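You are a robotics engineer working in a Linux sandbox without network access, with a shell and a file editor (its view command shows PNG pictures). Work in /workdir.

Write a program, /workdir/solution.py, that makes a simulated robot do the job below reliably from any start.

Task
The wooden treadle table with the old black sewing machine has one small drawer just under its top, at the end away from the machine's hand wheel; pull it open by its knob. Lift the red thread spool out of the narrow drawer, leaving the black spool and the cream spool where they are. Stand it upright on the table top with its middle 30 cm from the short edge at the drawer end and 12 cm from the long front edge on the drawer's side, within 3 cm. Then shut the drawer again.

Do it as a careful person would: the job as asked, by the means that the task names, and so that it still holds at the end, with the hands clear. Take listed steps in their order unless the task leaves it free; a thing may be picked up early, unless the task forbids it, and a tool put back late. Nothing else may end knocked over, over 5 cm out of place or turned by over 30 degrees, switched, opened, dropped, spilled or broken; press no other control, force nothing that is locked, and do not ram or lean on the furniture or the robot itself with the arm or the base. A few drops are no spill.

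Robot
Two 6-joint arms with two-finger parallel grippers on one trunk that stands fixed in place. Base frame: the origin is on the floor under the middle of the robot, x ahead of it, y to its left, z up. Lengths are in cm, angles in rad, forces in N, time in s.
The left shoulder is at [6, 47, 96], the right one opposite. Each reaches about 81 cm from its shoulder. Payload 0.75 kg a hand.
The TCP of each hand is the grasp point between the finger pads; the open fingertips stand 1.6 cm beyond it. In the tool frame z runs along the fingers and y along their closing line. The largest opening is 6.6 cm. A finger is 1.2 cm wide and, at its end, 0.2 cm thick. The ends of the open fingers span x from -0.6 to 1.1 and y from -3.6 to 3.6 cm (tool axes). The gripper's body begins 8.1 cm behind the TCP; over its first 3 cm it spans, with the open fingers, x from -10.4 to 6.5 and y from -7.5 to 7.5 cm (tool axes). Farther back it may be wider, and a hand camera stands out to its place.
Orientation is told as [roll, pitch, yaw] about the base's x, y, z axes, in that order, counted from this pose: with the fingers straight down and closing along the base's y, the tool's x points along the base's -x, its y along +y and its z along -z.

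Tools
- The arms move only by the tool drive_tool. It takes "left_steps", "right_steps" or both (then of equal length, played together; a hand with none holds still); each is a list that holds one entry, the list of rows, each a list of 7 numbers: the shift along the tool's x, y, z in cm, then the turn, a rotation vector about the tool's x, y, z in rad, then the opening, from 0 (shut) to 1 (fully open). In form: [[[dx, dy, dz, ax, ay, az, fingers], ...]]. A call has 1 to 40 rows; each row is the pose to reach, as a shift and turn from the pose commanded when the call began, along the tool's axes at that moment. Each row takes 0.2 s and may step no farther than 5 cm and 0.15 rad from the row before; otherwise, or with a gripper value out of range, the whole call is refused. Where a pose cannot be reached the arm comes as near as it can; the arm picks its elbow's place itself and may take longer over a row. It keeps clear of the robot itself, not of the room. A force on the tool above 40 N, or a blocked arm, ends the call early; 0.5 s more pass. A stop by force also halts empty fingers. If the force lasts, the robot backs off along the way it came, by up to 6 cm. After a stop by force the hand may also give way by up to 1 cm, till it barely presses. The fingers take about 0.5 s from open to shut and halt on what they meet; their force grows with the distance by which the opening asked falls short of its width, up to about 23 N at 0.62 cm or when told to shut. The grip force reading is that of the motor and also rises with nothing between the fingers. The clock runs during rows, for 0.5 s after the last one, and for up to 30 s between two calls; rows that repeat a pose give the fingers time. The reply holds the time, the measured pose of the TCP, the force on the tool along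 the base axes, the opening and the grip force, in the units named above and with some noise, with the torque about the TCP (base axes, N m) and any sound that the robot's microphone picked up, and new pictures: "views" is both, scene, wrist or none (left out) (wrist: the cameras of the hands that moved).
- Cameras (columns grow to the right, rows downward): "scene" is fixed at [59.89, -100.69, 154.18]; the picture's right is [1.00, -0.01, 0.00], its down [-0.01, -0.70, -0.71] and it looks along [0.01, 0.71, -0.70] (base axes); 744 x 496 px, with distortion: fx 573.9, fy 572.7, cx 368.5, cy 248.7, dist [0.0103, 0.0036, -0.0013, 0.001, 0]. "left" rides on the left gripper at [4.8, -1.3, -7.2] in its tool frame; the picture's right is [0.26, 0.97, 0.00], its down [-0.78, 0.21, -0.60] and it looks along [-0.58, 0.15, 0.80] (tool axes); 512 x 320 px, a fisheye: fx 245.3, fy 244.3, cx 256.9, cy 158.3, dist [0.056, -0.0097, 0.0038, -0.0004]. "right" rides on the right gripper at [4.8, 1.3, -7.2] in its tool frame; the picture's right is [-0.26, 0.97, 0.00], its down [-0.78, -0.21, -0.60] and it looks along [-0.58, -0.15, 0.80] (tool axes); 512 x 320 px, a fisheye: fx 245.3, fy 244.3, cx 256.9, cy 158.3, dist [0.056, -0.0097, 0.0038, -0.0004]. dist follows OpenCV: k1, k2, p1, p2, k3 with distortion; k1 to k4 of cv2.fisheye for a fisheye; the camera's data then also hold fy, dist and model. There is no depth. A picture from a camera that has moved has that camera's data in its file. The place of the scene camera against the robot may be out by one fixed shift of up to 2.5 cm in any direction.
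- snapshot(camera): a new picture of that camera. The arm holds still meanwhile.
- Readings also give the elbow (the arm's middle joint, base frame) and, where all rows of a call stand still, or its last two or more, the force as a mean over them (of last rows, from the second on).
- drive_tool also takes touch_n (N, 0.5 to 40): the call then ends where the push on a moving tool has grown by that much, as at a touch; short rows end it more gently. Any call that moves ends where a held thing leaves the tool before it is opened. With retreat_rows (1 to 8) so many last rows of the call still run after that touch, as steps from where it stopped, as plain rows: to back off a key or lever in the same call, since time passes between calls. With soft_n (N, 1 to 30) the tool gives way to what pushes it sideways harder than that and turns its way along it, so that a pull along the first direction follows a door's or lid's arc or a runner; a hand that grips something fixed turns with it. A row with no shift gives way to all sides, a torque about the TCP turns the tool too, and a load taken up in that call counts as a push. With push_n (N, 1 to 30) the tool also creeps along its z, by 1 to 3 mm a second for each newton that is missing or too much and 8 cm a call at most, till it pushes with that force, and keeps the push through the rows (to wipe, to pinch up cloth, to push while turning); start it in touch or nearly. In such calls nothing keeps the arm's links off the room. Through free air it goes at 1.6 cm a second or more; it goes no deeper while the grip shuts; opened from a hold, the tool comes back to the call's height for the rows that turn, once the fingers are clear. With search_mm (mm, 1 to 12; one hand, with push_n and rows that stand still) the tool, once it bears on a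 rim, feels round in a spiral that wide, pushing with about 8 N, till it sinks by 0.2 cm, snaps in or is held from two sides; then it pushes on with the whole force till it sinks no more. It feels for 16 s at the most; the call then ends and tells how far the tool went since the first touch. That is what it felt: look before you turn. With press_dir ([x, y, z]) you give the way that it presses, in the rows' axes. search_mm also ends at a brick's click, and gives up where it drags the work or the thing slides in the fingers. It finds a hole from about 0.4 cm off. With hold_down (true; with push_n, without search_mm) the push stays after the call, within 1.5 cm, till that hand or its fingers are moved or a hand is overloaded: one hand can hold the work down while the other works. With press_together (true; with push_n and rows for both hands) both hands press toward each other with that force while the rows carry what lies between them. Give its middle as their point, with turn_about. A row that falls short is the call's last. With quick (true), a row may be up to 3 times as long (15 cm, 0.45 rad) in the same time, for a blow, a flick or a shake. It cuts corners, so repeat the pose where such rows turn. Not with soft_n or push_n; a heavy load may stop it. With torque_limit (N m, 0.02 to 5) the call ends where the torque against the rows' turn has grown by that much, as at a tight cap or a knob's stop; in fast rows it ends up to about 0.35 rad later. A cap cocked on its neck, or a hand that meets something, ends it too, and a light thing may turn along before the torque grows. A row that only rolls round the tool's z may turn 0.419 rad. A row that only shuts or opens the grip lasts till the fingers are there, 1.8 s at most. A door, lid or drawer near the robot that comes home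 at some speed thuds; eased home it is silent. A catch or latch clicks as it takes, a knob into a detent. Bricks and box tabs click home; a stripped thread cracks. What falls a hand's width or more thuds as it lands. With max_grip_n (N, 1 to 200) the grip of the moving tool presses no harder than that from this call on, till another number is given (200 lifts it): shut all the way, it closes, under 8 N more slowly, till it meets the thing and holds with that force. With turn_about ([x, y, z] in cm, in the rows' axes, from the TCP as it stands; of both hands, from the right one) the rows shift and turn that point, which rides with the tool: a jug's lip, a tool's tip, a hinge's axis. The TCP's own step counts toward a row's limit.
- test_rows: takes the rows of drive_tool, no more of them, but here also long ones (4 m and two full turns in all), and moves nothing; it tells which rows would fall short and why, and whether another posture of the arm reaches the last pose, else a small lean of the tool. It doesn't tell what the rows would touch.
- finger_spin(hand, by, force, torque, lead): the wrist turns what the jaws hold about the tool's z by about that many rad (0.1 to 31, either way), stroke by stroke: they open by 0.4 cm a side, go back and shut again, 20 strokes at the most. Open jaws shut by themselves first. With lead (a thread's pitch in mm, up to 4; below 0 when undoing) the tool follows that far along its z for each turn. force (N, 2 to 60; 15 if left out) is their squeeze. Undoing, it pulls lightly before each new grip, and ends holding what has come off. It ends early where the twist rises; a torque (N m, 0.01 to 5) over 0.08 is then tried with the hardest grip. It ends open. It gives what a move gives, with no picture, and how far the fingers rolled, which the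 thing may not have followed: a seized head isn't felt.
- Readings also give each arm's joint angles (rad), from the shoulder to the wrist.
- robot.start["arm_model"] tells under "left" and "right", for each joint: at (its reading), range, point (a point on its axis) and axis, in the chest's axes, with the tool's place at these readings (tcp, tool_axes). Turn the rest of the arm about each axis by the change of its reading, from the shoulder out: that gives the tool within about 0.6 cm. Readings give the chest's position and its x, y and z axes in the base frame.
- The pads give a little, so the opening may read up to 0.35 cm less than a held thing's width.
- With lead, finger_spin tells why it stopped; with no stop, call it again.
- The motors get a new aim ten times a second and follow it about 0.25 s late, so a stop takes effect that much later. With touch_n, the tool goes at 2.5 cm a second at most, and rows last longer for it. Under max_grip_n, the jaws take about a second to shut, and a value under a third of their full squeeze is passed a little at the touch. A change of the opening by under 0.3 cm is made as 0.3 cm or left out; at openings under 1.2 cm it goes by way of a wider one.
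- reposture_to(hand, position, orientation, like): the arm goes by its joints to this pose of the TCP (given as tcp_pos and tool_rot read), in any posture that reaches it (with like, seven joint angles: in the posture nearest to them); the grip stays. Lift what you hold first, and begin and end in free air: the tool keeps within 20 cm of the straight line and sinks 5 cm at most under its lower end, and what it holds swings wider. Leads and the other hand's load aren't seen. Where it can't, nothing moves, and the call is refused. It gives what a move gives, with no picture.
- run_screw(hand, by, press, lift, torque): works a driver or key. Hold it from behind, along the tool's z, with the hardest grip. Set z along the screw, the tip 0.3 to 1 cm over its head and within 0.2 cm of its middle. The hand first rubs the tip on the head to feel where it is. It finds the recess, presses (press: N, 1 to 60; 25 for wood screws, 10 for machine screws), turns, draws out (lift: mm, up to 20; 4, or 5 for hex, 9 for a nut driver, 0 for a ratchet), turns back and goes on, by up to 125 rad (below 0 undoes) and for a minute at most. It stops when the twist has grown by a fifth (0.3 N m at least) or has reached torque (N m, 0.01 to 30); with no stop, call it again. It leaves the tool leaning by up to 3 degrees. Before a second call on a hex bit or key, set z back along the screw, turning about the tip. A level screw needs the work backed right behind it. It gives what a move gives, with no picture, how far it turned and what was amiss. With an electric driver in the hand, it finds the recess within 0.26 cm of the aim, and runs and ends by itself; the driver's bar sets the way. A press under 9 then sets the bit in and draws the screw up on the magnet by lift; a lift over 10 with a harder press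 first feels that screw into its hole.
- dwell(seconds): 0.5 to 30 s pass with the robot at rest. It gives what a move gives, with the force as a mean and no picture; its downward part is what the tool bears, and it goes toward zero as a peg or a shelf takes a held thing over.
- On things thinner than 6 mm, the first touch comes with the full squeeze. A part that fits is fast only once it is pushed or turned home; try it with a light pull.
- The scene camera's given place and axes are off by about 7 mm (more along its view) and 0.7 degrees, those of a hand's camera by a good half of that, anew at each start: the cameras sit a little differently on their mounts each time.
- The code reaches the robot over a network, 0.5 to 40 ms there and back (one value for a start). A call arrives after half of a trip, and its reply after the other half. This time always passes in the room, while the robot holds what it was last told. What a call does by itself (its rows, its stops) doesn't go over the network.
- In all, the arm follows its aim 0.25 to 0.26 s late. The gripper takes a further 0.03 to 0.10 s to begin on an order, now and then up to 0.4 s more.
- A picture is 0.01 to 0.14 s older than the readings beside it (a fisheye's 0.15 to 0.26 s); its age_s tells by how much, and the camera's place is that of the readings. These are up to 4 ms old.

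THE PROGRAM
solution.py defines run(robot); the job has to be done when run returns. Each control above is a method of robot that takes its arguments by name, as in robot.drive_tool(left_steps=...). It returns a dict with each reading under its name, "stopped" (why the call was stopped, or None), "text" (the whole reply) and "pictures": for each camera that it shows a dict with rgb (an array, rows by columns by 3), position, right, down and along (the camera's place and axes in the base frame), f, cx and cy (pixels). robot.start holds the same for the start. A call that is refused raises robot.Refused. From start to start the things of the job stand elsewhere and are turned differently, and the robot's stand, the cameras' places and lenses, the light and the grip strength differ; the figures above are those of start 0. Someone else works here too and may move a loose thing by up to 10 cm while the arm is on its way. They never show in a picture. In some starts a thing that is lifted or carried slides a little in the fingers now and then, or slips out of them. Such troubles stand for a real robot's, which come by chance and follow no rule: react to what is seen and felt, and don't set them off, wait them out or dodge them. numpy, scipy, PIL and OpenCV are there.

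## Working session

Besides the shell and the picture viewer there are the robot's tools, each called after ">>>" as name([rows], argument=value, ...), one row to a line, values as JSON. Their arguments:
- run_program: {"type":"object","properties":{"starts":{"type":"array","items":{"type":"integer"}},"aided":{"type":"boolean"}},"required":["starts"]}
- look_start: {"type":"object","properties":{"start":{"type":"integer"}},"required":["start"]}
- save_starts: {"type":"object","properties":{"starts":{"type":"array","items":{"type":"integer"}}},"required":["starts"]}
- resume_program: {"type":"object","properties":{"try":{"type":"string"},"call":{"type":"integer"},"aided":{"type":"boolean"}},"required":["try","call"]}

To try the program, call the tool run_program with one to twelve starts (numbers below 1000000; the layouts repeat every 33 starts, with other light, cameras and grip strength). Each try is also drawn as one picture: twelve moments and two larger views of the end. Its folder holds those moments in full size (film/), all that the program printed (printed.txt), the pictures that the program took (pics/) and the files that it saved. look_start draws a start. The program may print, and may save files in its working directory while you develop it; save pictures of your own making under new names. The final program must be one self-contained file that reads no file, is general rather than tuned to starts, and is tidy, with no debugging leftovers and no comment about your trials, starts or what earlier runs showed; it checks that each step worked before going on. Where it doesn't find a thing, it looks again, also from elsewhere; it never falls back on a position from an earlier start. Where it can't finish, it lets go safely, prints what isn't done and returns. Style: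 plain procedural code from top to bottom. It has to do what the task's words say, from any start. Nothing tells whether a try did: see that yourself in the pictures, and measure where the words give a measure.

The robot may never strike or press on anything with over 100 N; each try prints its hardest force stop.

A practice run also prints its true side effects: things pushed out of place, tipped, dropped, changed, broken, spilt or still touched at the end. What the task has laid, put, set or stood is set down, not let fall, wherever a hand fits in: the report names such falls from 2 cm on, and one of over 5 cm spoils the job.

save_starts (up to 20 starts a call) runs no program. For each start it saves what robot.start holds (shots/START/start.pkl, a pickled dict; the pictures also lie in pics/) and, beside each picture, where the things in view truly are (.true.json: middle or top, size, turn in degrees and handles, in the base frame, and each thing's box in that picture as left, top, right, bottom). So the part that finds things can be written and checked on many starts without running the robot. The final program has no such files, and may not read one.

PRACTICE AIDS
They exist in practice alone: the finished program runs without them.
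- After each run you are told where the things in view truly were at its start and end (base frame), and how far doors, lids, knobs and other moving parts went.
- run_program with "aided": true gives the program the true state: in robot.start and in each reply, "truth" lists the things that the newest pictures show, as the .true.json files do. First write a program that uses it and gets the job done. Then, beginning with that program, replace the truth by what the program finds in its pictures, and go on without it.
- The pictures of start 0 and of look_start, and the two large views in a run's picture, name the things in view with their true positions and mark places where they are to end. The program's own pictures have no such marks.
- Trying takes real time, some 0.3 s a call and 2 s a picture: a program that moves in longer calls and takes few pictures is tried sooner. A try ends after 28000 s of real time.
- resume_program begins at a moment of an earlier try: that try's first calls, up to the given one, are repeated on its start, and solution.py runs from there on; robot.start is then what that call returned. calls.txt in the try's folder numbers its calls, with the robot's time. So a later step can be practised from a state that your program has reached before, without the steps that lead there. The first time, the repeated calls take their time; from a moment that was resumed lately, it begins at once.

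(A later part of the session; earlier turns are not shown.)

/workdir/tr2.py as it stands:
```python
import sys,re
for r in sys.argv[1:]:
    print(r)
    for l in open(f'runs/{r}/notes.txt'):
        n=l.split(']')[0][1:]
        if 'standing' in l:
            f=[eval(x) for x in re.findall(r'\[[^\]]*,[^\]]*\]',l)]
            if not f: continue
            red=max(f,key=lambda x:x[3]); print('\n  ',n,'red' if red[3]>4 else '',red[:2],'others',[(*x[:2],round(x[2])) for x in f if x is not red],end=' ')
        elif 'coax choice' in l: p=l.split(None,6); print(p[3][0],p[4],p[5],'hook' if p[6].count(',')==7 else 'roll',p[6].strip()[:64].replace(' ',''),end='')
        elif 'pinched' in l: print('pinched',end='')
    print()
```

```bash
cd /workdir && ls runs | tail -30; for d in runs/073*; do ls $d | head -20; break; done; cat src/d_spools.py; cat src/z_dev.py; cat s36.py s37.py
```

```text
069_start551
069_start584
070_start600
070_start601
070_start602
070_start603
070_start604
070_start605
070_start606
070_start607
070_start608
070_start609
070_start610
070_start611
071_start601
071_start606
071_start610
072_start610
073_start347
073_start601
073_start606
073_start610
073_start617
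073_start631
073_start634
073_start639
073_start643
073_start676
073_start709
073_start742
calls.txt
film
film.png
log.pkl
marks.pkl
notes.txt
pics
printed.txt
solution.py
# ---------------------------------------------------------------- finding the spools

def arc(radius, level, count, spread=np.pi):
    """Points on a spool, each with its outward side, in the axes: toward the camera, across, along the spool."""
    angles = (np.arange(count) + 0.5) * 2 * spread / count - spread
    outward = np.c_[np.cos(angles), np.sin(angles), np.zeros(count)]
    return np.c_[radius * outward + level * UP, outward]


SPOOL_RIMS = np.vstack([arc(SPOOL_RADIUS, 2.5, 20), arc(SPOOL_RADIUS, 2.1, 6, 1.0),
                        arc(THREAD_RADIUS, -2.1, 6, 1.0), arc(SPOOL_RADIUS, -2.5, 6, 1.2)])
SPOOL_HOLE = np.vstack([arc(0.12, 2.5, 3), arc(0.55, 2.5, 6)])
SPOOL_THREAD = np.vstack([arc(THREAD_RADIUS, level, 3, 1.1) for level in (-1.85, -1.4, -0.5, 0.5, 1.2, 1.6)])
SPOOL_WOOD = np.vstack([arc(SPOOL_RADIUS, 2.3, 3, 1.1), arc(SPOOL_RADIUS, -2.3, 3, 1.1), arc(1.0, 2.5, 3)])


def spool_signs(world, view, middles, axes, known, reach):
    """For each of these places: how well the view shows a spool's outline there, and how much red thread."""
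    eye = view['eye']
    offset = eye[0] - middles
    axes = axes * np.sign((offset * axes).sum(1, keepdims=True))
    across = unit(np.cross(axes, offset))
    frames = np.stack([np.cross(across, axes), across, axes], 1)
    aside, above = (frames[:, 0] * offset).sum(1)[:, None], (axes * offset).sum(1)[:, None]
    lean = np.minimum(THREAD_RADIUS / aside, 0.95) * np.ones(12)
    outward = np.stack([lean, np.sqrt(1 - lean**2) * np.repeat([-1, 1], 6), 0 * lean], -1)
    sides = np.concatenate([THREAD_RADIUS * outward + np.tile(np.linspace(-1.8, 1.8, 6), 2)[:, None] * UP, outward], -1)

    def shown(local):
        points = middles[:, None] + local[..., :3] @ frames
        uv = pixels(view, eye, points)
        share = (2.5 - local[..., 2]) / np.maximum(above - local[..., 2], 1e-3)
        shaded = np.hypot(local[..., 0] + share * (aside - local[..., 0]), local[..., 1] * (1 - share)) < SPOOL_RADIUS + 0.1
        shaded = np.where(local[..., 2] < 2, shaded, above < 3)
        return points, uv, clear_in(view, uv) & ~hidden(world, eye[0], points, known, 0.15) & ~shaded

    outline = 0.0
    for local, tangents in ((SPOOL_RIMS, np.cross(UP, SPOOL_RIMS[:, 3:]) @ frames), (sides, axes[:, None])):
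        points, uv, seen = shown(local)
        tangent = reach * unit(pixels(view, eye, points + 0.05 * tangents) - uv)
        normal = tangent[..., ::-1] * [1, -1]
        crosswise, lengthwise = [np.linalg.norm(sample(view['tones'], uv + step) - sample(view['tones'], uv - step), axis=-1)
                                 for step in (normal, tangent)]
        outline += (seen * ((crosswise - lengthwise) / (crosswise + lengthwise + 8) - 0.15)).sum(1)
    _, uv, seen = shown(SPOOL_HOLE)
    light = sample(view['tones'], uv)[..., 0]
    dark = np.sort(light[:, 3:], 1)[:, 1] / light[:, :3].mean(1)
    outline += seen.all(1) * (8 * ramp(dark, 1.0, 1.5) - 1)
    thread = 0.0
    for local, weight in ((SPOOL_THREAD, 1), (SPOOL_WOOD, -1)):
        _, uv, seen = shown(local)
        thread += weight * (seen * (ramp(sample(view['red'], uv), 0.03, 0.22) - 0.15)).sum(1)
    return outline, thread


def best_spool(world, views, middles, axes, known, reach, red=True):
    """The likeliest of these places for the red spool or for another one, its score, and its share of red thread."""
    axes = np.broadcast_to(axes, middles.shape)
    outline, thread = np.sum([spool_signs(world, view, middles, axes, known, reach) for view in views], axis=0)
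    score = outline + (0.7 * thread if red else -0.7 * np.maximum(thread, 0))
    for middle, _ in known:
        score[np.linalg.norm(middles - middle, axis=1) < 2.8] = -99
    best = np.argmax(score)
    return (middles[best], axes[best]), score[best], thread[best]


def level_grid(low, high, level, step):
    ticks = [np.arange(a, b + 1e-6, step) for a, b in zip(low, high)]
    return np.stack(np.meshgrid(*ticks, [level]), -1).reshape(-1, 3)


def drawer_grid(world, level, step):
    room = WALL_INNER - SPOOL_RADIUS + 0.2
    return level_grid((DRAWER_FRONT + 1.3 - world['pulled'], DRAWER_V - room),
                      (DRAWER_BACK - 1.3 - world['pulled'], DRAWER_V + room), level, step)


def refine_spool(world, views, spool, known, span=0.3, red=True):
    for span, step, reach in ((span, 0.1, 3.0), (0.12, 0.03, 1.5)):
        middles = level_grid(spool[0][:2] - span, spool[0][:2] + span, spool[0][2], step)
        axes = [spool[1]] if upright(spool[1]) else turn(np.linspace(-step, step, 5)[:, None] * UP) @ spool[1]
        fit = max((best_spool(world, views, middles, axis, known, reach, red) for axis in axes), key=lambda fit: fit[1])
        spool = fit[0]
    return fit


def find_standing(world, views):
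    """The spools that stand in the drawer, each with its score and how red it is."""
    found, grid = [], drawer_grid(world, STANDING_LEVEL, 0.25)
    for _ in range(3):
        known, red = [spool for spool, _, _ in found], not any(map(is_red, found))
        spool, score, _ = best_spool(world, views, grid, UP, known, 3.5, red)
        if score > 6:
            found.append(refine_spool(world, views, spool, known, red=red))
    note('standing', *[np.r_[s[0][:2], a, b] for s, a, b in found])  # DEV
    return found


def find_red_on(world, views, grid, known):
    """The red spool, standing or lying where the views are reddest over this grid on a surface."""
    points, redness = grid[None] + SPOOL_RADIUS * UP, 0.0
    for view in views:
        uv = pixels(view, view['eye'], points)
        patches = cv2.blur(ramp(view['red'], 0.18, 0.33), (13, 13))
        redness += sample(patches, uv) * clear_in(view, uv) * ~hidden(world, view['eye'][0], points, known)
    place, fits = grid[np.argmax(redness)], []
    for axis in (UP, *level_way(np.arange(0.0, 180, 12))):
        middles = level_grid(place[:2] - 3.3, place[:2] + 3.3, place[2] + half_height(axis), 0.3)
        fits.append(best_spool(world, views, middles, axis, known, 3.5))
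    return refine_spool(world, views, max(fits, key=likelihood)[0], known)


def likelihood(fit):
    """A half hidden spool is taken to stand unless it looks much more like a lying one."""
    return fit[1] + 6 * upright(fit[0][1])


def is_red(fit):
    return fit[1] + fit[2] > 20 and fit[2] > 4




import pickle as _pk
class _Rec:
    def __init__(s, robot): s._r=robot; s.start=robot.start; s.Refused=robot.Refused; s.log=[('start',{},robot.start)]
    def __getattr__(s,n):
        def f(*a,**k):
            r=getattr(s._r,n)(*a,**k); s.log.append((n,k,r)); _S['last']=r; _S['n']=len(s.log)-1
            if r.get('truth'): _S['truth']=r['truth']
            return r
        return f
_S={'n':0,'notes':[],'data':[]}
def note(*a): _S['notes'].append(f"[{_S['n']}] "+' '.join(str(np.round(x,2).tolist()) if isinstance(x,(np.ndarray,float,np.floating)) else str(x) for x in a))
def keep(**k): _S['data'].append(dict(k,n=_S['n']))
_run=run
def run(robot):
    rec=_Rec(robot); _S['truth']=robot.start.get('truth')
    try: _run(rec)
    except BaseException:
        import traceback; note(traceback.format_exc()); raise
    finally:
        _pk.dump((rec.log,_S['data']),open('log.pkl','wb')); open('notes.txt','w').write('\n'.join(_S['notes'])+'\n')
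def dev_truth(robot, world, arm, label):
    if 'truth' not in robot.start: return
    for t in robot.start['truth']:
        if t['name'] == 'treadle table top' and 'T' not in world:
            Rt = turn(np.radians(t['yaw'] + 90) * UP); world['T'] = np.array(t['top']) + Rt @ [-21.75, 37.96, 0], Rt
    if arm is None or 'T' not in world: return
    r = robot.snapshot(camera=arm['name']); o, Rt = world['T']
    found = [np.r_[(np.array(t['centre']) - o) @ Rt, t['tilt'], t['yaw']] for t in r['truth'] if 'spool' in t['name']]
    found.sort(key=lambda f: np.linalg.norm(f[:3] - tool_pose(world, arm)[0]))
    note('TRUE', label, *found[:1], 'tip', carry(tool_pose(world, arm), FINGERTIP), *(['low', carry(tool_pose(world, arm), lower_tip(tool_pose(world, arm)[1][None])[0])] if 'lower_tip' in globals() else []))
    return found
def dev_mark(world):
    _S.setdefault('marks', {})[_S['n']] = _pk.dumps(world); _pk.dump(_S['marks'], open('marks.pkl', 'wb')); note('mark')
def dev_resume(run, n):
    w = {'caution': 0.0, 'dead ends': 0, **_pk.loads(_pk.load(open('/workdir/runs/' + run + '/marks.pkl', 'rb'))[n])}
    for a in w['arms'].values(): a.setdefault('misses', 0)
    return w
import pickle,numpy as np,sys
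import solution as S
from multiprocessing import Pool
np.set_printoptions(precision=2,suppress=True,linewidth=190)
def job(a):
    run,m,red,cream=a; marks=pickle.load(open(f'runs/{run}/marks.pkl','rb')); w=pickle.loads(marks[m or min(marks)]); out=[]
    if red: w['red']=np.r_[red,-6.8],S.UP
    if cream: w['others'][0]=np.r_[cream,-6.8],S.UP
    for de in (0,1):
        w['dead ends']=de; v,lee,gain,kind,row=S.plan_stroke(w,w['arms'][w['working']]); end=kind(w['red'],row[None])[3][0]
        ok=gain>0.1 and lee>-0.2
        out.append(f"{'hook' if len(row)==8 else 'roll'} lee {lee:.2f} gain {gain:.2f} end {end[:2]} {'ok' if ok else 'DEAD'}")
        if ok: break
    return f"{run} red {w['red'][0][:2]} cream {w['others'][0][0][:2]} : "+' -> '.join(out)
if __name__=='__main__':
  J=[('072_start610',12,r,c) for c in ((-1.1,-8.48),(-1.7,-8.48)) for r in ((4.6,-9.3),(4.0,-9.0),(3.6,-8.4),(3.3,-8.4),(3.3,-8.9),(3.0,-8.4),(2.7,-8.4),(2.4,-8.4))]+[('062_start319',0,None,None)]
  for l in Pool(2).imap(job,J): print(l,flush=True)
import pickle,numpy as np,sys
import solution as S
from multiprocessing import Pool
np.set_printoptions(precision=2,suppress=True,linewidth=190)
def job(a):
    run,m,red,cream=a; marks=pickle.load(open(f'runs/{run}/marks.pkl','rb')); w=pickle.loads(marks[m or min(marks)]); S._S['notes'].clear()
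    w['red']=np.r_[red,-6.8],S.UP; w['others'][0]=np.r_[cream,-6.8],S.UP
    v,lee,gain,kind,row=S.plan_stroke(w,w['arms'][w['working']])
    return f"red {red} cream {cream} gain {gain:.2f}\n"+'\n'.join('   '+n[19:] for n in S._S['notes'])
if __name__=='__main__':
  J=[('072_start610',12,r,(-1.1,-8.48)) for r in ((3.6,-8.4),(3.3,-8.4),(3.0,-8.4),(2.7,-8.4),(2.4,-8.4),(2.0,-9.3))]
  for l in Pool(2).imap(job,J): print(l,flush=True)
```

```bash
cd /workdir && python3 tr2.py 073_start742 073_start709 073_start676 073_start643 073_start610; cat runs/073_start742/printed.txt; cat src/f_spool.py
```

```text
073_start742

   66 red [4.88, -8.83] others [(-1.06, -8.42, 75), (-13.09, -8.48, 47)] r -0.03 0.63 roll [10.53,54.6,97.26,1.13,0.47,0.63,0.8,17.16,13.46]
   97 red [4.57, -8.36] others [(-1.5, -8.48, 75), (-13.12, -8.48, 47)] r 0.0 1.0 roll [14.57,62.91,-108.52,1.25,1.05,1.0,0.64,18.68,16.99]
   121 red [4.6, -8.33] others [(-1.49, -8.45, 73), (-13.11, -8.48, 45)] r 0.01 0.72 roll [10.5,57.12,103.13,1.04,0.51,0.68,0.74,26.22,4.39]
   151 red [3.92, -8.43] others [(-2.12, -8.4, 72), (-13.14, -8.48, 45)] r 0.02 1.1 roll [9.85,63.14,72.39,1.25,1.17,1.1,0.6,27.14,-11.23]
   181 red [4.0, -8.32] others [(-2.73, -8.92, 80), (-13.09, -8.48, 44)] r 0.13 0.71 roll [9.03,54.57,96.88,0.97,0.62,0.71,0.73,23.51,-0.86]
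   211 red [3.08, -8.32] others [(-3.2, -8.92, 77), (-13.15, -8.48, 44)] r 0.3 0.62 roll [15.84,54.02,95.33,0.79,0.49,0.6,0.8,16.81,19.76]
   239 red [3.59, -8.26] others [(-3.23, -8.8, 82), (-13.11, -8.45, 45)] r 0.02 1.06 roll [14.48,61.42,73.31,1.23,1.09,1.03,0.6,19.56,16.3]
   265 red [3.49, -8.42] others [(-3.23, -8.81, 73), (-13.08, -8.48, 44)] r 0.1 0.87 roll [10.95,54.62,95.56,0.95,0.76,0.9,0.66,22.59,9.34]
   294 red [2.49, -8.4] others [(-3.79, -8.8, 83), (-13.11, -8.48, 45)] r 0.04 9.14 hook [11.26,62.0,-90.0,0.61,0.08,20.61,25.6,7.88]
   322 red [-3.04, -12.27] others [(-3.79, -8.77, 83), (-13.11, -8.48, 46)] r 0.79 5.46 hook [8.76,50.72,-90.0,1.2,0.6,30.93,-0.21,5.74]
   343 red [-7.94, -12.87] others [(-3.76, -8.77, 87), (-13.1, -8.48, 45)] pinched
   383  [-13.07, -8.45] others [(-3.76, -8.77, 80)] 
073_start709

   51 red [5.01, -8.83] others [(-1.09, -8.48, 57), (-13.12, -8.45, 48)] r -0.11 1.05 roll [13.17,62.44,-108.05,1.33,1.09,1.05,0.51,8.66,-10.23]
   82 red [5.52, -8.78] others [(-1.52, -8.68, 66), (-13.13, -8.48, 47)] r -0.11 0.61 roll [11.4,55.09,96.26,1.25,0.46,0.61,0.63,11.09,-2.83]
   110 red [5.07, -8.55] others [(-1.55, -8.68, 68), (-13.11, -8.45, 46)] r -0.09 0.62 roll [10.71,54.92,96.64,1.15,0.47,0.62,0.6,13.13,-7.51]
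   141 red [4.59, -8.28] others [(-1.69, -8.65, 59), (-13.15, -8.48, 46)] r -0.03 0.67 roll [16.45,62.17,-106.75,1.28,0.74,0.63,0.61,17.57,-7.01]
   170 red [4.65, -8.33] others [(-2.0, -8.43, 63), (-13.1, -8.48, 46)] r -0.05 1.51 roll [13.87,60.18,81.8,1.39,1.49,1.47,0.53,9.28,-6.72]
   202 red [4.21, -8.47] others [(-2.86, -8.7, 65), (-13.09, -8.45, 47)] r -0.02 0.6 roll [16.99,61.32,-108.43,1.2,0.67,0.6,0.63,18.22,-4.06]
   230 red [3.51, -8.37] others [(-2.95, -8.49, 55), (-13.12, -8.45, 47)] r 0.02 0.98 roll [14.9,59.49,76.92,1.25,1.0,0.95,0.64,14.04,-1.98]
   260 red [2.39, -8.43] others [(-2.96, -8.49, 57), (-13.06, -8.48, 43)] r 0.07 8.55 hook [17.29,61.98,-90.0,0.38,0.14,20.53,23.96,7.45]
   287 red [-2.37, -12.8] others [(-2.98, -8.49, 73), (-13.11, -8.45, 45)] r 0.79 4.67 hook [0.85,50.55,-90.0,1.2,0.6,43.79,0.08,5.76]
   309 red [-7.61, -12.92] others [(-2.98, -8.49, 68), (-13.12, -8.45, 46)] pinched
   346  [-13.08, -8.45] others [(-2.98, -8.49, 61)] 
073_start676

   50 red [5.02, -8.99] others [(-0.98, -8.45, 66), (-13.04, -8.45, 49)] r -0.05 0.65 roll [11.13,54.53,96.87,1.15,0.5,0.65,0.63,18.88,-12.13]
   81 red [4.68, -8.39] others [(-1.19, -8.45, 67), (-13.09, -8.42, 45)] r 0.01 0.73 roll [9.92,63.27,73.11,1.25,0.74,0.73,0.66,13.66,-3.49]
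   112 red [4.82, -8.4] others [(-1.4, -8.67, 70), (-13.06, -8.45, 47)] r -0.06 0.85 roll [11.33,63.41,71.94,1.36,0.89,0.85,0.61,15.89,4.66]
   144 red [4.85, -8.44] others [(-1.85, -8.48, 66), (-13.01, -8.45, 45)] r -0.03 0.87 roll [13.15,63.36,-110.0,1.25,0.91,0.87,0.74,16.39,5.45]
   174 red [4.76, -8.43] others [(-2.51, -8.55, 75), (-13.03, -8.42, 46)] r 0.01 0.85 roll [14.19,56.15,96.88,1.22,1.16,0.85,0.61,13.21,-0.87]
   206 red [4.02, -8.48] others [(-2.59, -8.59, 76), (-12.99, -8.48, 45)] r 0.0 1.14 roll [10.73,63.59,70.6,1.25,1.19,1.14,0.54,6.53,-10.42]
   237 red [4.17, -8.4] others [(-3.11, -8.65, 71), (-13.0, -8.45, 46)] r 0.18 0.65 roll [9.71,54.75,95.59,0.97,0.64,0.65,0.64,18.85,1.24]
   267 red [3.18, -8.4] others [(-3.1, -8.68, 81), (-13.02, -8.45, 47)] r 0.06 0.88 roll [14.58,59.78,76.22,1.21,1.13,1.08,0.6,20.84,18.95]
   296 red [2.09, -8.4] others [(-3.17, -8.58, 83), (-13.04, -8.45, 45)] r 0.09 8.25 hook [18.67,62.0,-90.0,0.65,0.13,20.59,25.17,7.37]
   323 red [-2.51, -12.9] others [(-3.16, -8.58, 80), (-12.97, -8.45, 49)] r 0.79 4.66 hook [3.02,50.54,-90.0,1.2,0.6,35.4,-0.1,5.75]
   345 red [-7.04, -13.2] others [(-3.19, -8.61, 78), (-13.01, -8.45, 48)] pinchedpinched
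   436  [-13.01, -8.48] others [(-3.26, -8.59, 76)] 
073_start643

   68 red [5.02, -8.78] others [(-1.06, -8.48, 73), (-13.11, -8.48, 44)] r -0.04 0.62 roll [10.34,54.49,96.88,1.15,0.46,0.62,0.8,26.87,12.14]
   99 red [4.58, -8.37] others [(-1.37, -8.45, 77), (-13.11, -8.45, 45)] r 0.0 1.02 roll [13.95,62.94,-108.65,1.26,1.07,1.02,0.66,25.45,-7.93]
   128 red [4.51, -8.37] others [(-1.75, -8.73, 74), (-13.12, -8.45, 45)] r 0.05 0.79 roll [9.87,54.55,97.17,1.06,0.61,0.77,0.79,17.67,13.22]
   159 red [3.73, -8.4] others [(-2.4, -8.59, 74), (-13.13, -8.48, 44)] r 0.03 0.89 roll [12.96,61.42,73.26,1.22,0.92,0.89,0.64,18.5,11.93]
   189 red [2.84, -8.43] others [(-2.39, -8.45, 73), (-13.11, -8.45, 46)] r -0.02 7.68 hook [10.29,62.0,90.0,0.3,0.05,21.3,28.0,6.64]
   219 red [-1.66, -11.99] others [(-2.38, -8.45, 79), (-13.12, -8.45, 49)] r 0.79 5.3 hook [0.41,50.54,-90.0,1.2,0.6,25.19,-0.14,6.34]
   242 red [-6.99, -12.02] others [(-2.41, -8.45, 77), (-13.12, -8.45, 47)] pinched
   280  [-13.11, -8.42] others [(-2.48, -8.48, 78)] 
073_start610

   50 red [5.12, -8.86] others [(-1.04, -8.51, 72), (-13.03, -8.49, 45)] r -0.05 0.6 roll [10.66,54.64,97.44,1.16,0.44,0.6,0.74,26.51,-13.19]
   81 red [4.63, -8.36] others [(-1.03, -8.48, 75), (-13.05, -8.45, 47)] r 0.05 0.63 roll [9.78,63.27,72.2,1.25,0.61,0.62,0.66,23.82,20.0]
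   111 red [4.63, -8.4] others [(-1.22, -8.45, 65), (-13.05, -8.48, 45)] r -0.02 0.98 roll [13.38,63.03,-109.28,1.25,1.07,0.98,0.79,22.11,-17.21]
   140 red [4.94, -8.33] others [(-1.83, -8.59, 67), (-13.05, -8.45, 45)] r -0.03 0.92 roll [11.12,63.54,71.85,1.33,0.91,0.89,0.59,14.27,-3.14]
   172 red [4.69, -8.45] others [(-2.49, -8.62, 74), (-13.05, -8.48, 48)] r 0.03 0.71 roll [10.54,54.95,96.26,1.12,0.69,0.71,0.68,19.44,6.94]
   203 red [3.97, -8.19] others [(-2.46, -8.68, 68), (-13.06, -8.45, 48)] r 0.06 1.05 roll [12.64,63.2,72.31,1.25,1.04,1.02,0.6,20.1,5.56]
   233 red [3.14, -8.39] others [(-2.84, -8.37, 70), (-13.05, -8.48, 45)] r 0.22 0.87 roll [12.23,60.69,74.63,1.04,0.9,0.88,0.6,18.09,-9.14]
   262 red [2.2, -8.39] others [(-2.87, -8.34, 71), (-13.05, -8.48, 48)] r 0.08 8.56 hook [16.64,61.92,-90.0,0.62,0.11,20.56,26.21,8.0]
   289 red [-3.01, -13.15] others [(-2.85, -8.34, 78), (-13.05, -8.48, 47)] r 0.79 3.55 hook [-5.16,50.54,-90.0,1.2,0.6,22.51,0.03,4.99]
   311 red [-6.98, -12.52] others [(-2.9, -8.34, 75), (-13.05, -8.48, 48)] pinched
   351  [-12.98, -8.45] others [(-2.92, -8.37, 68)] 
The red spool stands at its place and the drawer is shut.
# ---------------------------------------------------------------- looking for the red spool

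def gather_views(robot, world, arm, vantages):
    return [view for view in (look_from(robot, world, arm, *vantage) for vantage in vantages) if view]


def survey_drawer(robot, world, arm, aside):
    """Look into the drawer from several sides and note the spools in it. Returns the red one, or None."""
    def stretch(first, last):
        return [(u, DRAWER_V + v, w) for u in np.linspace(first, last, 5) for v in (-3, 0, 3) for w in (-8.5, -4.3)]

    front, top_edge = DRAWER_FRONT + 1 - world['pulled'], [(0, -5, 0), (0, -18, 0)]
    views = gather_views(robot, world, arm, [((-9, DRAWER_V - 3 * aside, 13), stretch(front, -3) + top_edge),
                                             ((-18, DRAWER_V + 3 * aside, 12), stretch(front + 2, 1) + top_edge),
                                             ((-13 - aside, DRAWER_V + 2, 3.5), stretch(-7, 7)),
                                             ((-12 + aside, DRAWER_V - 2.5, 3.0), stretch(-5, 7))])
    if not views:
        return None
    found = sorted(find_standing(world, views), key=lambda fit: fit[2])
    world['others'] = [fit[0] for fit in sorted(found, key=lambda fit: -fit[1]) if not is_red(fit)][:2]
    world['places'] = [fit[0][0] for fit in found if fit[1] > 5 and not is_red(fit)]
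    world.setdefault('first places', [fit[0][0] for fit in found if fit[1] > 25 and not is_red(fit)])
    fits = found[-1:] + [find_red_on(world, views, drawer_grid(world, DRAWER_FLOOR, 0.5), world['others'])]
    red = max(fits, key=lambda fit: likelihood(fit) * is_red(fit))
    note('red in drawer', *[np.r_[s[0], s[1], a, b] for s, a, b in fits])  # DEV
    return red[0] if is_red(red) else None


def survey_top(robot, world, arm, aside):
    """Look over the table's top from two sides. Returns the red spool, or None."""
    sights = [(0, 0, 0), (0, -15, 0), (0, -30, 0), (12, 0, 0), (6, -18, 2), (12, -12, 2), (12, -24, 2), (*GOAL, 2), (14, -36, 2)]
    views = gather_views(robot, world, arm, [((-7, -18 - 4 * aside, 17), sights), ((-7 + 3 * aside, -9, 19), sights)])
    if not views:
        return None
    red = find_red_on(world, views, level_grid((1.5, -50), (22, -1.5), 0.0, 0.5), [])
    note('red on top', np.r_[red[0][0], red[0][1], red[1:]])  # DEV
    return red[0] if is_red(red) else None


def find_red(robot, world, side):
    """Find the red spool, first where it was last, then elsewhere and from other sides."""
    surveys = [survey_top, survey_drawer] if on_top(world['red']) else [survey_drawer, survey_top]
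    for aside in (side, -side):
        for survey in surveys:
            red = survey(robot, world, world['arms'][world['working']], aside)
            if red:
                world['red'] = right_way_up(red, world['red'])
                return
    raise Unfinished('the red spool was not found')


def others_in_place(robot, world):
    """Look whether the other spools still stand about where they were first seen."""
    survey_drawer(robot, world, world['arms'][world['working']], 1)
    return all(any(np.linalg.norm(place - first) < 5 for place in world['places'])
               for first in world.get('first places', []))


def right_way_up(spool, before):
    """The spool with its axis toward the end that belongs on top; one that fell has that end farther off."""
    if upright(spool[1]) or before is None:
        return spool
    toward_top = spool[0] - before[0] if upright(before[1]) else before[1]
    return spool[0], spool[1] * np.copysign(1, spool[1] @ toward_top)


def on_top(spool):
    return spool is not None and spool[0][2] > 0


def unchanged(world, view):
    """Whether the view has the spools where they were. It refines the red one's place."""
    red, others = world['red'], world['others']
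    points = spool_points(red, levels=(-1.5, 0, 1.5, 2.5))
    showing = clear_in(view, pixels(view, view['eye'], points)) & ~hidden(world, view['eye'][0], points, others)
    if showing.mean() > 0.5:
        red, score, _ = refine_spool(world, [view], red, others, 0.7)
        note('red again', np.r_[red[0], red[0][:2] - world['red'][0][:2], score, showing.mean()])  # DEV
        if score < 6:
            return False
        across = np.cross(red[1], np.cross(red[0] - world['red'][0], red[1]))
        red = world['red'][0] + ramp(score, 10, 25) * across, red[1]
    world['red'] = red
    stranger = best_spool(world, [view], drawer_grid(world, STANDING_LEVEL, 0.3), UP, [red, *others], 3.5)
    if stranger[1] > 7: note('red stranger', stranger[0][0], stranger[1])  # DEV
    return on_top(red) or stranger[1] < 16


# ---------------------------------------------------------------- taking and carrying the spool

CARRY_HEIGHT = 3.6
HEADINGS = np.arange(-174.0, 175, 12)
SPOTS = np.array([[u, v] for u in (5.0, 8.0, GOAL[0]) for v in np.linspace(-10, GOAL[1], 6)])


def search(merit, bounds, rounds=24):
    """The best row of figures within these bounds, found by breeding random ones, and its merit."""
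    rng, (low, high) = np.random.default_rng(0), np.array(bounds, float).T
    rows = rng.uniform(low, high, (300, len(low)))
    merits = merit(rows)
    for i in range(rounds):
        best = np.argsort(-merits)[:max(12, 30 - i)]
        a, b, c, d = rng.choice(best, (4, 60))
        parents = np.where((merits[a] > merits[b])[:, None], rows[a], rows[b])
        change = rng.uniform(0.3, 1, (60, 1)) * (rows[c] - rows[d])
        change += rng.normal(size=parents.shape) * (high - low) * 0.07 * 0.9**i
        fresh = np.clip(parents + change, low, high)
        rows, merits = np.vstack([rows[best], fresh]), np.r_[merits[best], merit(fresh)]
    return rows[np.argmax(merits)], merits.max()


def ease_at(world, arm, pitch):
    """How easily the arm holds a spool at each of the spots and headings, with its fingers leaning by pitch."""
    points = np.repeat(np.c_[SPOTS, np.full(len(SPOTS), CARRY_HEIGHT + 1)], len(HEADINGS), axis=0)
    poses = placing(FINGERTIP, attitude(np.tile(HEADINGS, len(SPOTS)), pitch), points)
    return arm_ease(world, arm, poses).reshape(len(SPOTS), -1)


def ease_onward(world):
    """How easily the arm that best reaches the goal, which is the last spot, takes a spool from each of the spots."""
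    return max((ease_at(world, arm, 45).max(1) for arm in world['arms'].values()), key=lambda ease: ease[-1])


def ease_to_stand_up(world, axes):
    """How easily an arm stands up a spool that lies at each of the spots along each of these axes."""
    eases = np.max([ease_at(world, arm, 45) for arm in world['arms'].values()], axis=0)
    return [np.interp(heading_of(-axes), HEADINGS, ease, period=360) for ease in eases]


def backed_off(poses, way):
    return poses[0] + way * unit(UP - poses[1][..., 2]), poses[1]


def pinch_poses(spool, rows):
    """Poses that pinch the spool, and the shifts by which the hand gets clear of the top's edge from there."""
    heading, pitch, roll, along, _, inset, aside, back, rise = rows.T
    grip = np.c_[0.3 - 0.08 * inset, aside, 1.6 - inset]
    poses = placing(grip, attitude(heading, pitch, roll), spool[0] + along[:, None] * spool[1])
    return poses, rise[:, None] * UP - back[:, None] * level_way(heading)


def pinch_room(world, arm, spool, rows):
    """The least room that the hand and the spool have on the way in and out, and the arm's ease."""
    poses, out = pinch_poses(spool, rows)
    hand = spread_out(poses, hand_points(arm['name'], rows[:, 4]))
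    slim, whole = spool_points(spool, SPOOL_RADIUS - 1.0, (-1.5, 0, 2.0)), spool_points(spool)
    stand = backed_off(shifted(poses, out), 4.5)
    gaps = [spools_gap(hand + shift[:, None], [spool]) for shift in (0 * out, 0.5 * out, out, stand[0] - poses[0])]
    for shift in (0 * out, 0.5 * (stand[0] - poses[0] + out), stand[0] - poses[0]):
        gaps += [room_gap(world, hand + shift[:, None]), 0.8 * spools_gap(hand + shift[:, None], world['others'])]
    for share, lift in ((0.3, 0), (0.65, 0), (1, 0), (1, 1.2), (1, 2.8), (1, 5)):
        shift = (share * out + lift * UP)[:, None]
        gaps += [room_gap(world, hand + shift), 0.8 * spools_gap(hand + shift, world['others']),
                 room_gap(world, slim + shift), 1.5 * spools_gap(whole + shift, world['others'])]
    lifted = lifted_out(spool, poses, out)
    return np.min(gaps, axis=0), np.min([arm_ease(world, arm, each) for each in (poses, stand, lifted)], axis=0)


def lifted_out(spool, poses, out):
    return poses[0] + out * [1, 1, 0] + (CARRY_HEIGHT - spool[0][2]) * UP, poses[1]


def by_its_ends(axis):
    """Whether the fingers close on the ends of a spool that has this axis in the tool's frame."""
    return abs(axis[..., 1]) > 0.7


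def seen_from(pose, spool):
    """The spool's middle and axis in the frame of a tool whose fingers have closed on it."""
    axis = spool[1] @ pose[1]
    return (spool[0] - pose[0]) @ pose[1] * [1, 0, 1], unit(axis * ([0, 1, 0] if by_its_ends(axis) else [1, 0, 1]))


def resting_pitches(axis):
    """The fingers' lean at which a held spool with this axis stands, and that at which it lies."""
    standing = np.where(by_its_ends(axis), 90, np.degrees(np.arctan2(-axis[..., 0], -axis[..., 2])))
    return standing, standing % 180 - 90


def pinch_choices(spool):
    """Ranges of heading, pitch, roll, place along the spool and opening, one set for each way to take it."""
    if upright(spool[1]):
        return [[headings, leans, (0, 0), (-1.2, 1.6), (3.7, 5.6)]
                for headings in ((-150, -30), (-45, 45), (30, 150)) for leans in ((-45, 0), (0, 60))]
    ways = heading_of(spool[1]) + np.array([[-10, 10], [170, 190]])
    return ([[headings, leans, (-25, 25), (-2.1, 2.1), (3.7, 5.6)]
             for headings in ways for leans in ((-50, -28), (-28, 15), (15, 40), (40, 50))]
            + [[headings + 90, (-45, 50), (0, 0), (0, 0), (6.0, FULL_OPENING)] for headings in ways])


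def plan_pinch(world, arm):
    """The best pinch of the red spool for this arm: its merit, its room and its row of figures.

    A lying spool that can't be stood up from a pinch is taken so that it can be laid down more handily.
    """
    spool, pitches = world['red'], np.arange(-45, 61, 7.5)
    reach = np.array([ease_at(world, arm, pitch).max(1) for pitch in pitches])
    to_goal, to_spot = reach[:, -1], np.minimum(reach, ease_onward(world)).max(1)

    def merit(rows):
        _, _, roll, along, _, inset, _, back, _ = rows.T
        poses, (room, ease) = pinch_poses(spool, rows)[0], pinch_room(world, arm, spool, rows)
        stands = ((spread_out(poses, BODY[arm['name']]) - spool[0]) @ spool[1]).min(1) > 1 - SPOOL_HEIGHT / 2
        lean = np.where(stands, *resting_pitches(spool[1] @ poses[1]))
        ease = np.minimum(ease, np.interp(lean, pitches, to_spot) - 0.3)
        firm = 0.15 * np.minimum(inset, 1.0) - 0.09 * np.maximum(abs(along), 0.3) - 0.01 * back
        firm += 0.1 * ramp(lean, -5, 25) - 0.002 * abs(roll)
        direct = (0.2 + on_top(spool)) * ramp(np.interp(lean, pitches, to_goal), 0.3, 1.5)
        direct = np.where(stands, direct, -float(on_top(spool) or upright(spool[1])))
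        return np.interp(room, (-5, 0, 0.4, 1), (-10, 0, 0.4, 0.7)) + np.minimum(ease - 1, 0) + firm + direct

    rest, best = [(0.4, 1.8), (-0.3, 0.3), (0, 7), (1, 6)], (-np.inf, -1.0, None)
    for row, value in sorted((search(merit, choice + rest) for choice in pinch_choices(spool)), key=lambda plan: -plan[1]):
        if value < max(best[0], -1.5):
            break
        (positions, axes), out = pinch_poses(spool, row[None])
        pose, (room, ease) = (positions[0], axes[0]), pinch_room(world, arm, spool, row[None])
        onward = plan_stand(world, arm, lifted_out(spool, pose, out[0]), seen_from(pose, spool))[2]
        note('pinch plan', arm['name'], value, room[0], ease[0], onward, row)  # DEV
        value += min(onward - 0.7, 0)
        if value > best[0]:
            best = value, min(room[0], ease[0], onward), row
    return best


def holding(arm):
    """Whether the fingers are shut on something as wide as the spool."""
    return arm['held'] and abs(arm['width'] + 0.3 - (SPOOL_HEIGHT if by_its_ends(arm['held'][1]) else 2 * SPOOL_RADIUS)) < 0.7


def pinch(robot, world, arm, row):
    """Take the red spool and lift it. Returns whether the hand has it."""
    def way_in(gone):
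        """The pose this far from the grip: first clear of the top's edge, then backed off."""
        (positions, axes), out = pinch_poses(world['red'], row[None])
        return backed_off((positions[0] + min(gone, corner) * unit(out[0]), axes[0]), max(gone - corner, 0))

    opening, corner, tips = row[4], np.hypot(*row[-2:]), hand_points(arm['name'], 2.5)
    near = next(gone for gone in np.arange(0.6, 12, 0.3) if spools_gap(carry(way_in(gone), tips), [world['red']]) > 0.8)
    arm['opening'] = FULL_OPENING
    if not unchanged(world, approach(robot, world, arm, way_in(corner + 4.5))):
        return False
    set_fingers(robot, arm, opening)
    go(robot, world, arm, [way_in(max(near, corner)), way_in(near)], 1.0)
    settle(robot, world, arm, way_in(near))
    if unchanged(world, look(robot, world, arm)):
        if feel_toward(robot, world, arm, [way_in(corner)] * int(near > corner + 0.3) + [way_in(0)], 0.6):
            settle(robot, world, arm, way_in(0), tries=2, learn=0.3)
        if np.linalg.norm(way_in(0)[0] - tool_pose(world, arm)[0]) < 0.7:
            dev_truth(robot, world, arm, 'at grip')  # DEV
            set_fingers(robot, arm, 0.0)
            arm['held'] = seen_from(tool_pose(world, arm), world['red'])
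    note('pinched', arm['width'])  # DEV
    if holding(arm):
        go(robot, world, arm, [way_in(corner)], 0.8)
    if not holding(arm):
        arm['held'] = None
        set_fingers(robot, arm, opening)
        go(robot, world, arm, [way_in(corner), way_in(corner + 4.5)], 0.8)
        return False
    go(robot, world, arm, [raised(way_in(corner), way_in(0)[0][2] + CARRY_HEIGHT - world['red'][0][2])], 0.8)
    return True


def spool_in_hand(robot, world, arm):
    """Look how the spool sits in the fingers: it may have slid or swung about their closing line."""
    view = new_view(robot.snapshot(camera=arm['name'])['pictures'][arm['name']])
    cover_fingers(view, arm['mount'], arm['width'])
    pose, held = tool_pose(world, arm), arm['held']
    view['eye'] = chain(pose, arm['mount'])
    near_end = SPOOL_HEIGHT / 2 * np.sign((arm['mount'][0] - held[0]) @ held[1])

    def placed(rows):
        axes = turn(rows[:, 3:] * [0, 1, 0]) @ held[1]
        return held[0] + rows[:, :3] + near_end * (held[1] - axes), axes

    def merit(rows):
        middles, axes = placed(rows)
        signs = [spool_signs(world, view, carry(pose, middles), axes @ pose[1].T, [], reach) for reach in (3, 8)]
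        along, across = abs(rows[:, :3] @ held[1]), np.linalg.norm(np.cross(rows[:, :3], held[1]), axis=1)
        return np.sum(signs, axis=(0, 1)) / 2 - 2 * along - 7 * across - 15 * abs(rows[:, 3])

    row, score = max((search(merit, np.outer([-size, -0.3, -size, -0.4 * size], [1, -1])) for size in (0.5, 2.0)),
                     key=lambda fit: fit[1])
    note('in hand', held[0], held[1], row, score, merit(np.zeros((1, 4))))  # DEV
    keep(kind='held', hand=arm['name'], mount=arm['mount'], width=arm['width'], pose=pose, held=held, new=tuple(part[0] for part in placed(row[None])))  # DEV
    return tuple(part[0] for part in placed(row[None])) if score > 10 else held


def carrying_poses(pose, held, spot, axes, count):
    """Poses that take the held spool low over the drawer and the top to the spot, where the tool has these axes."""
    middle = carry(pose, held[0])
    corners = np.array([middle, [max(middle[0], 3), middle[1], CARRY_HEIGHT], [*spot, CARRY_HEIGHT]])
    gone = np.r_[0, np.cumsum(np.linalg.norm(np.diff(corners, axis=0), axis=1) + 1e-3)]
    shares = np.linspace(0, 1, count + 1)[1:]
    points = np.stack([np.interp(shares * gone[-1], gone, part) for part in corners.T], -1)
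    turns = shares[:, None] * turn_of(axes @ pose[1].T)[..., None, :]
    return placing(held[0], turn(turns.reshape(-1, 3)) @ pose[1], np.broadcast_to(points, turns.shape).reshape(-1, 3))


def plan_stand(world, arm, pose, held):
    """The spot and the tool's axes for setting the held spool down, and the ease of the way there.

    If it can't be stood at the goal, it is stood, or else laid, where it can be taken again.
    """
    best, points = (-np.inf, GOAL, pose[1], -1.0), hand_points(arm['name'], 4.5)[::3]
    for pitch, stands in zip(resting_pitches(held[1]), (True, False)):
        if abs(pitch) > 70:
            continue
        choices = attitude(HEADINGS, pitch)
        swing = np.linalg.norm(turn_of(choices @ pose[1].T), axis=1)
        for spot, onward in zip(SPOTS, ease_onward(world) if stands else ease_to_stand_up(world, choices @ held[1])):
            poses = carrying_poses(pose, held, spot, choices, 8)
            ease = np.minimum(arm_ease(world, arm, poses), room_gap(world, spread_out(poses, points)) / 1.5)
            resting = placing(held[0], choices, [*spot, half_height(choices[0] @ held[1])])
            ease = np.minimum(ease.reshape(len(choices), 8).min(1), room_gap(world, spread_out(resting, points)) / 0.7)
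            miss = np.linalg.norm(spot - GOAL)
            merit = 3 * np.minimum(ease - 0.6, 0) + 0.2 * np.minimum(ease, 2) - 0.1 * swing + np.minimum(onward - 1.5, 0)
            merit += (miss == 0 if stands else -2) - 0.02 * miss
            if merit.max() > best[0]:
                best = merit.max(), spot, choices[np.argmax(merit)], ease[np.argmax(merit)]
    return best[1:]


def stand_spool(robot, world, arm):
    """Carry the held spool over the top, more slowly once the arm was stopped, set it down there and let go."""
    pace = 1.0
    for _ in range(8):
        if not holding(arm):
            break
        held = arm['held'] = spool_in_hand(robot, world, arm)
        pose = tool_pose(world, arm)
        spot, axes, ease = plan_stand(world, arm, pose, held)
        note('stand plan', spot, axes[:, 2], 'ease', ease, 'axis', axes @ held[1])  # DEV
        way = np.linalg.norm(carry(pose, held[0]) - [*spot, CARRY_HEIGHT])
        if ease < 0 or (way < 1.0 and np.linalg.norm(axes[2] - pose[1][2]) < 0.14):
            break
        count = 2 + int((way / 1.2 + np.linalg.norm(turn_of(axes @ pose[1].T)) / 0.1) / pace)
        if follow(robot, arm, readings_for(world, arm, carrying_poses(pose, held, spot, axes, count))):
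            pace = 0.4
        middle, axis = carry(tool_pose(world, arm), held[0]), axes @ held[1]
        if middle[0] > 0:
            world['red'] = middle * [1, 1, 0] + half_height(axis) * UP, axis
        note('carried', middle, arm['width'], pace)  # DEV
        dev_truth(robot, world, arm, 'carried')  # DEV
    set_down(robot, world, arm)


def set_down(robot, world, arm):
    """Lower the held spool, if it is still there, till it rests on what is under it; then let go and back off."""
    pose, width = tool_pose(world, arm), arm['width']
    if holding(arm):
        middle, axis = chain(pose, arm['held'])
        support = 0.0 if middle[0] > 0 else DRAWER_FLOOR
        resting = shifted(pose, (support + half_height(axis) - middle[2]) * UP)
        for _ in range(5):
            if tool_pose(world, arm)[0][2] > resting[0][2] + 0.6:
                go(robot, world, arm, [shifted(resting, 0.4 * UP)], 0.4)
        feel_toward(robot, world, arm, [shifted(resting, -0.45 * UP)], 0.3)
        dev_truth(robot, world, arm, 'set')  # DEV
    arm['held'] = None
    for wider in (0.8, 2.2):
        set_fingers(robot, arm, min(width + wider, FULL_OPENING))
    go(robot, world, arm, [backed_off(tool_pose(world, arm), 5.3)], 1.0)
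```

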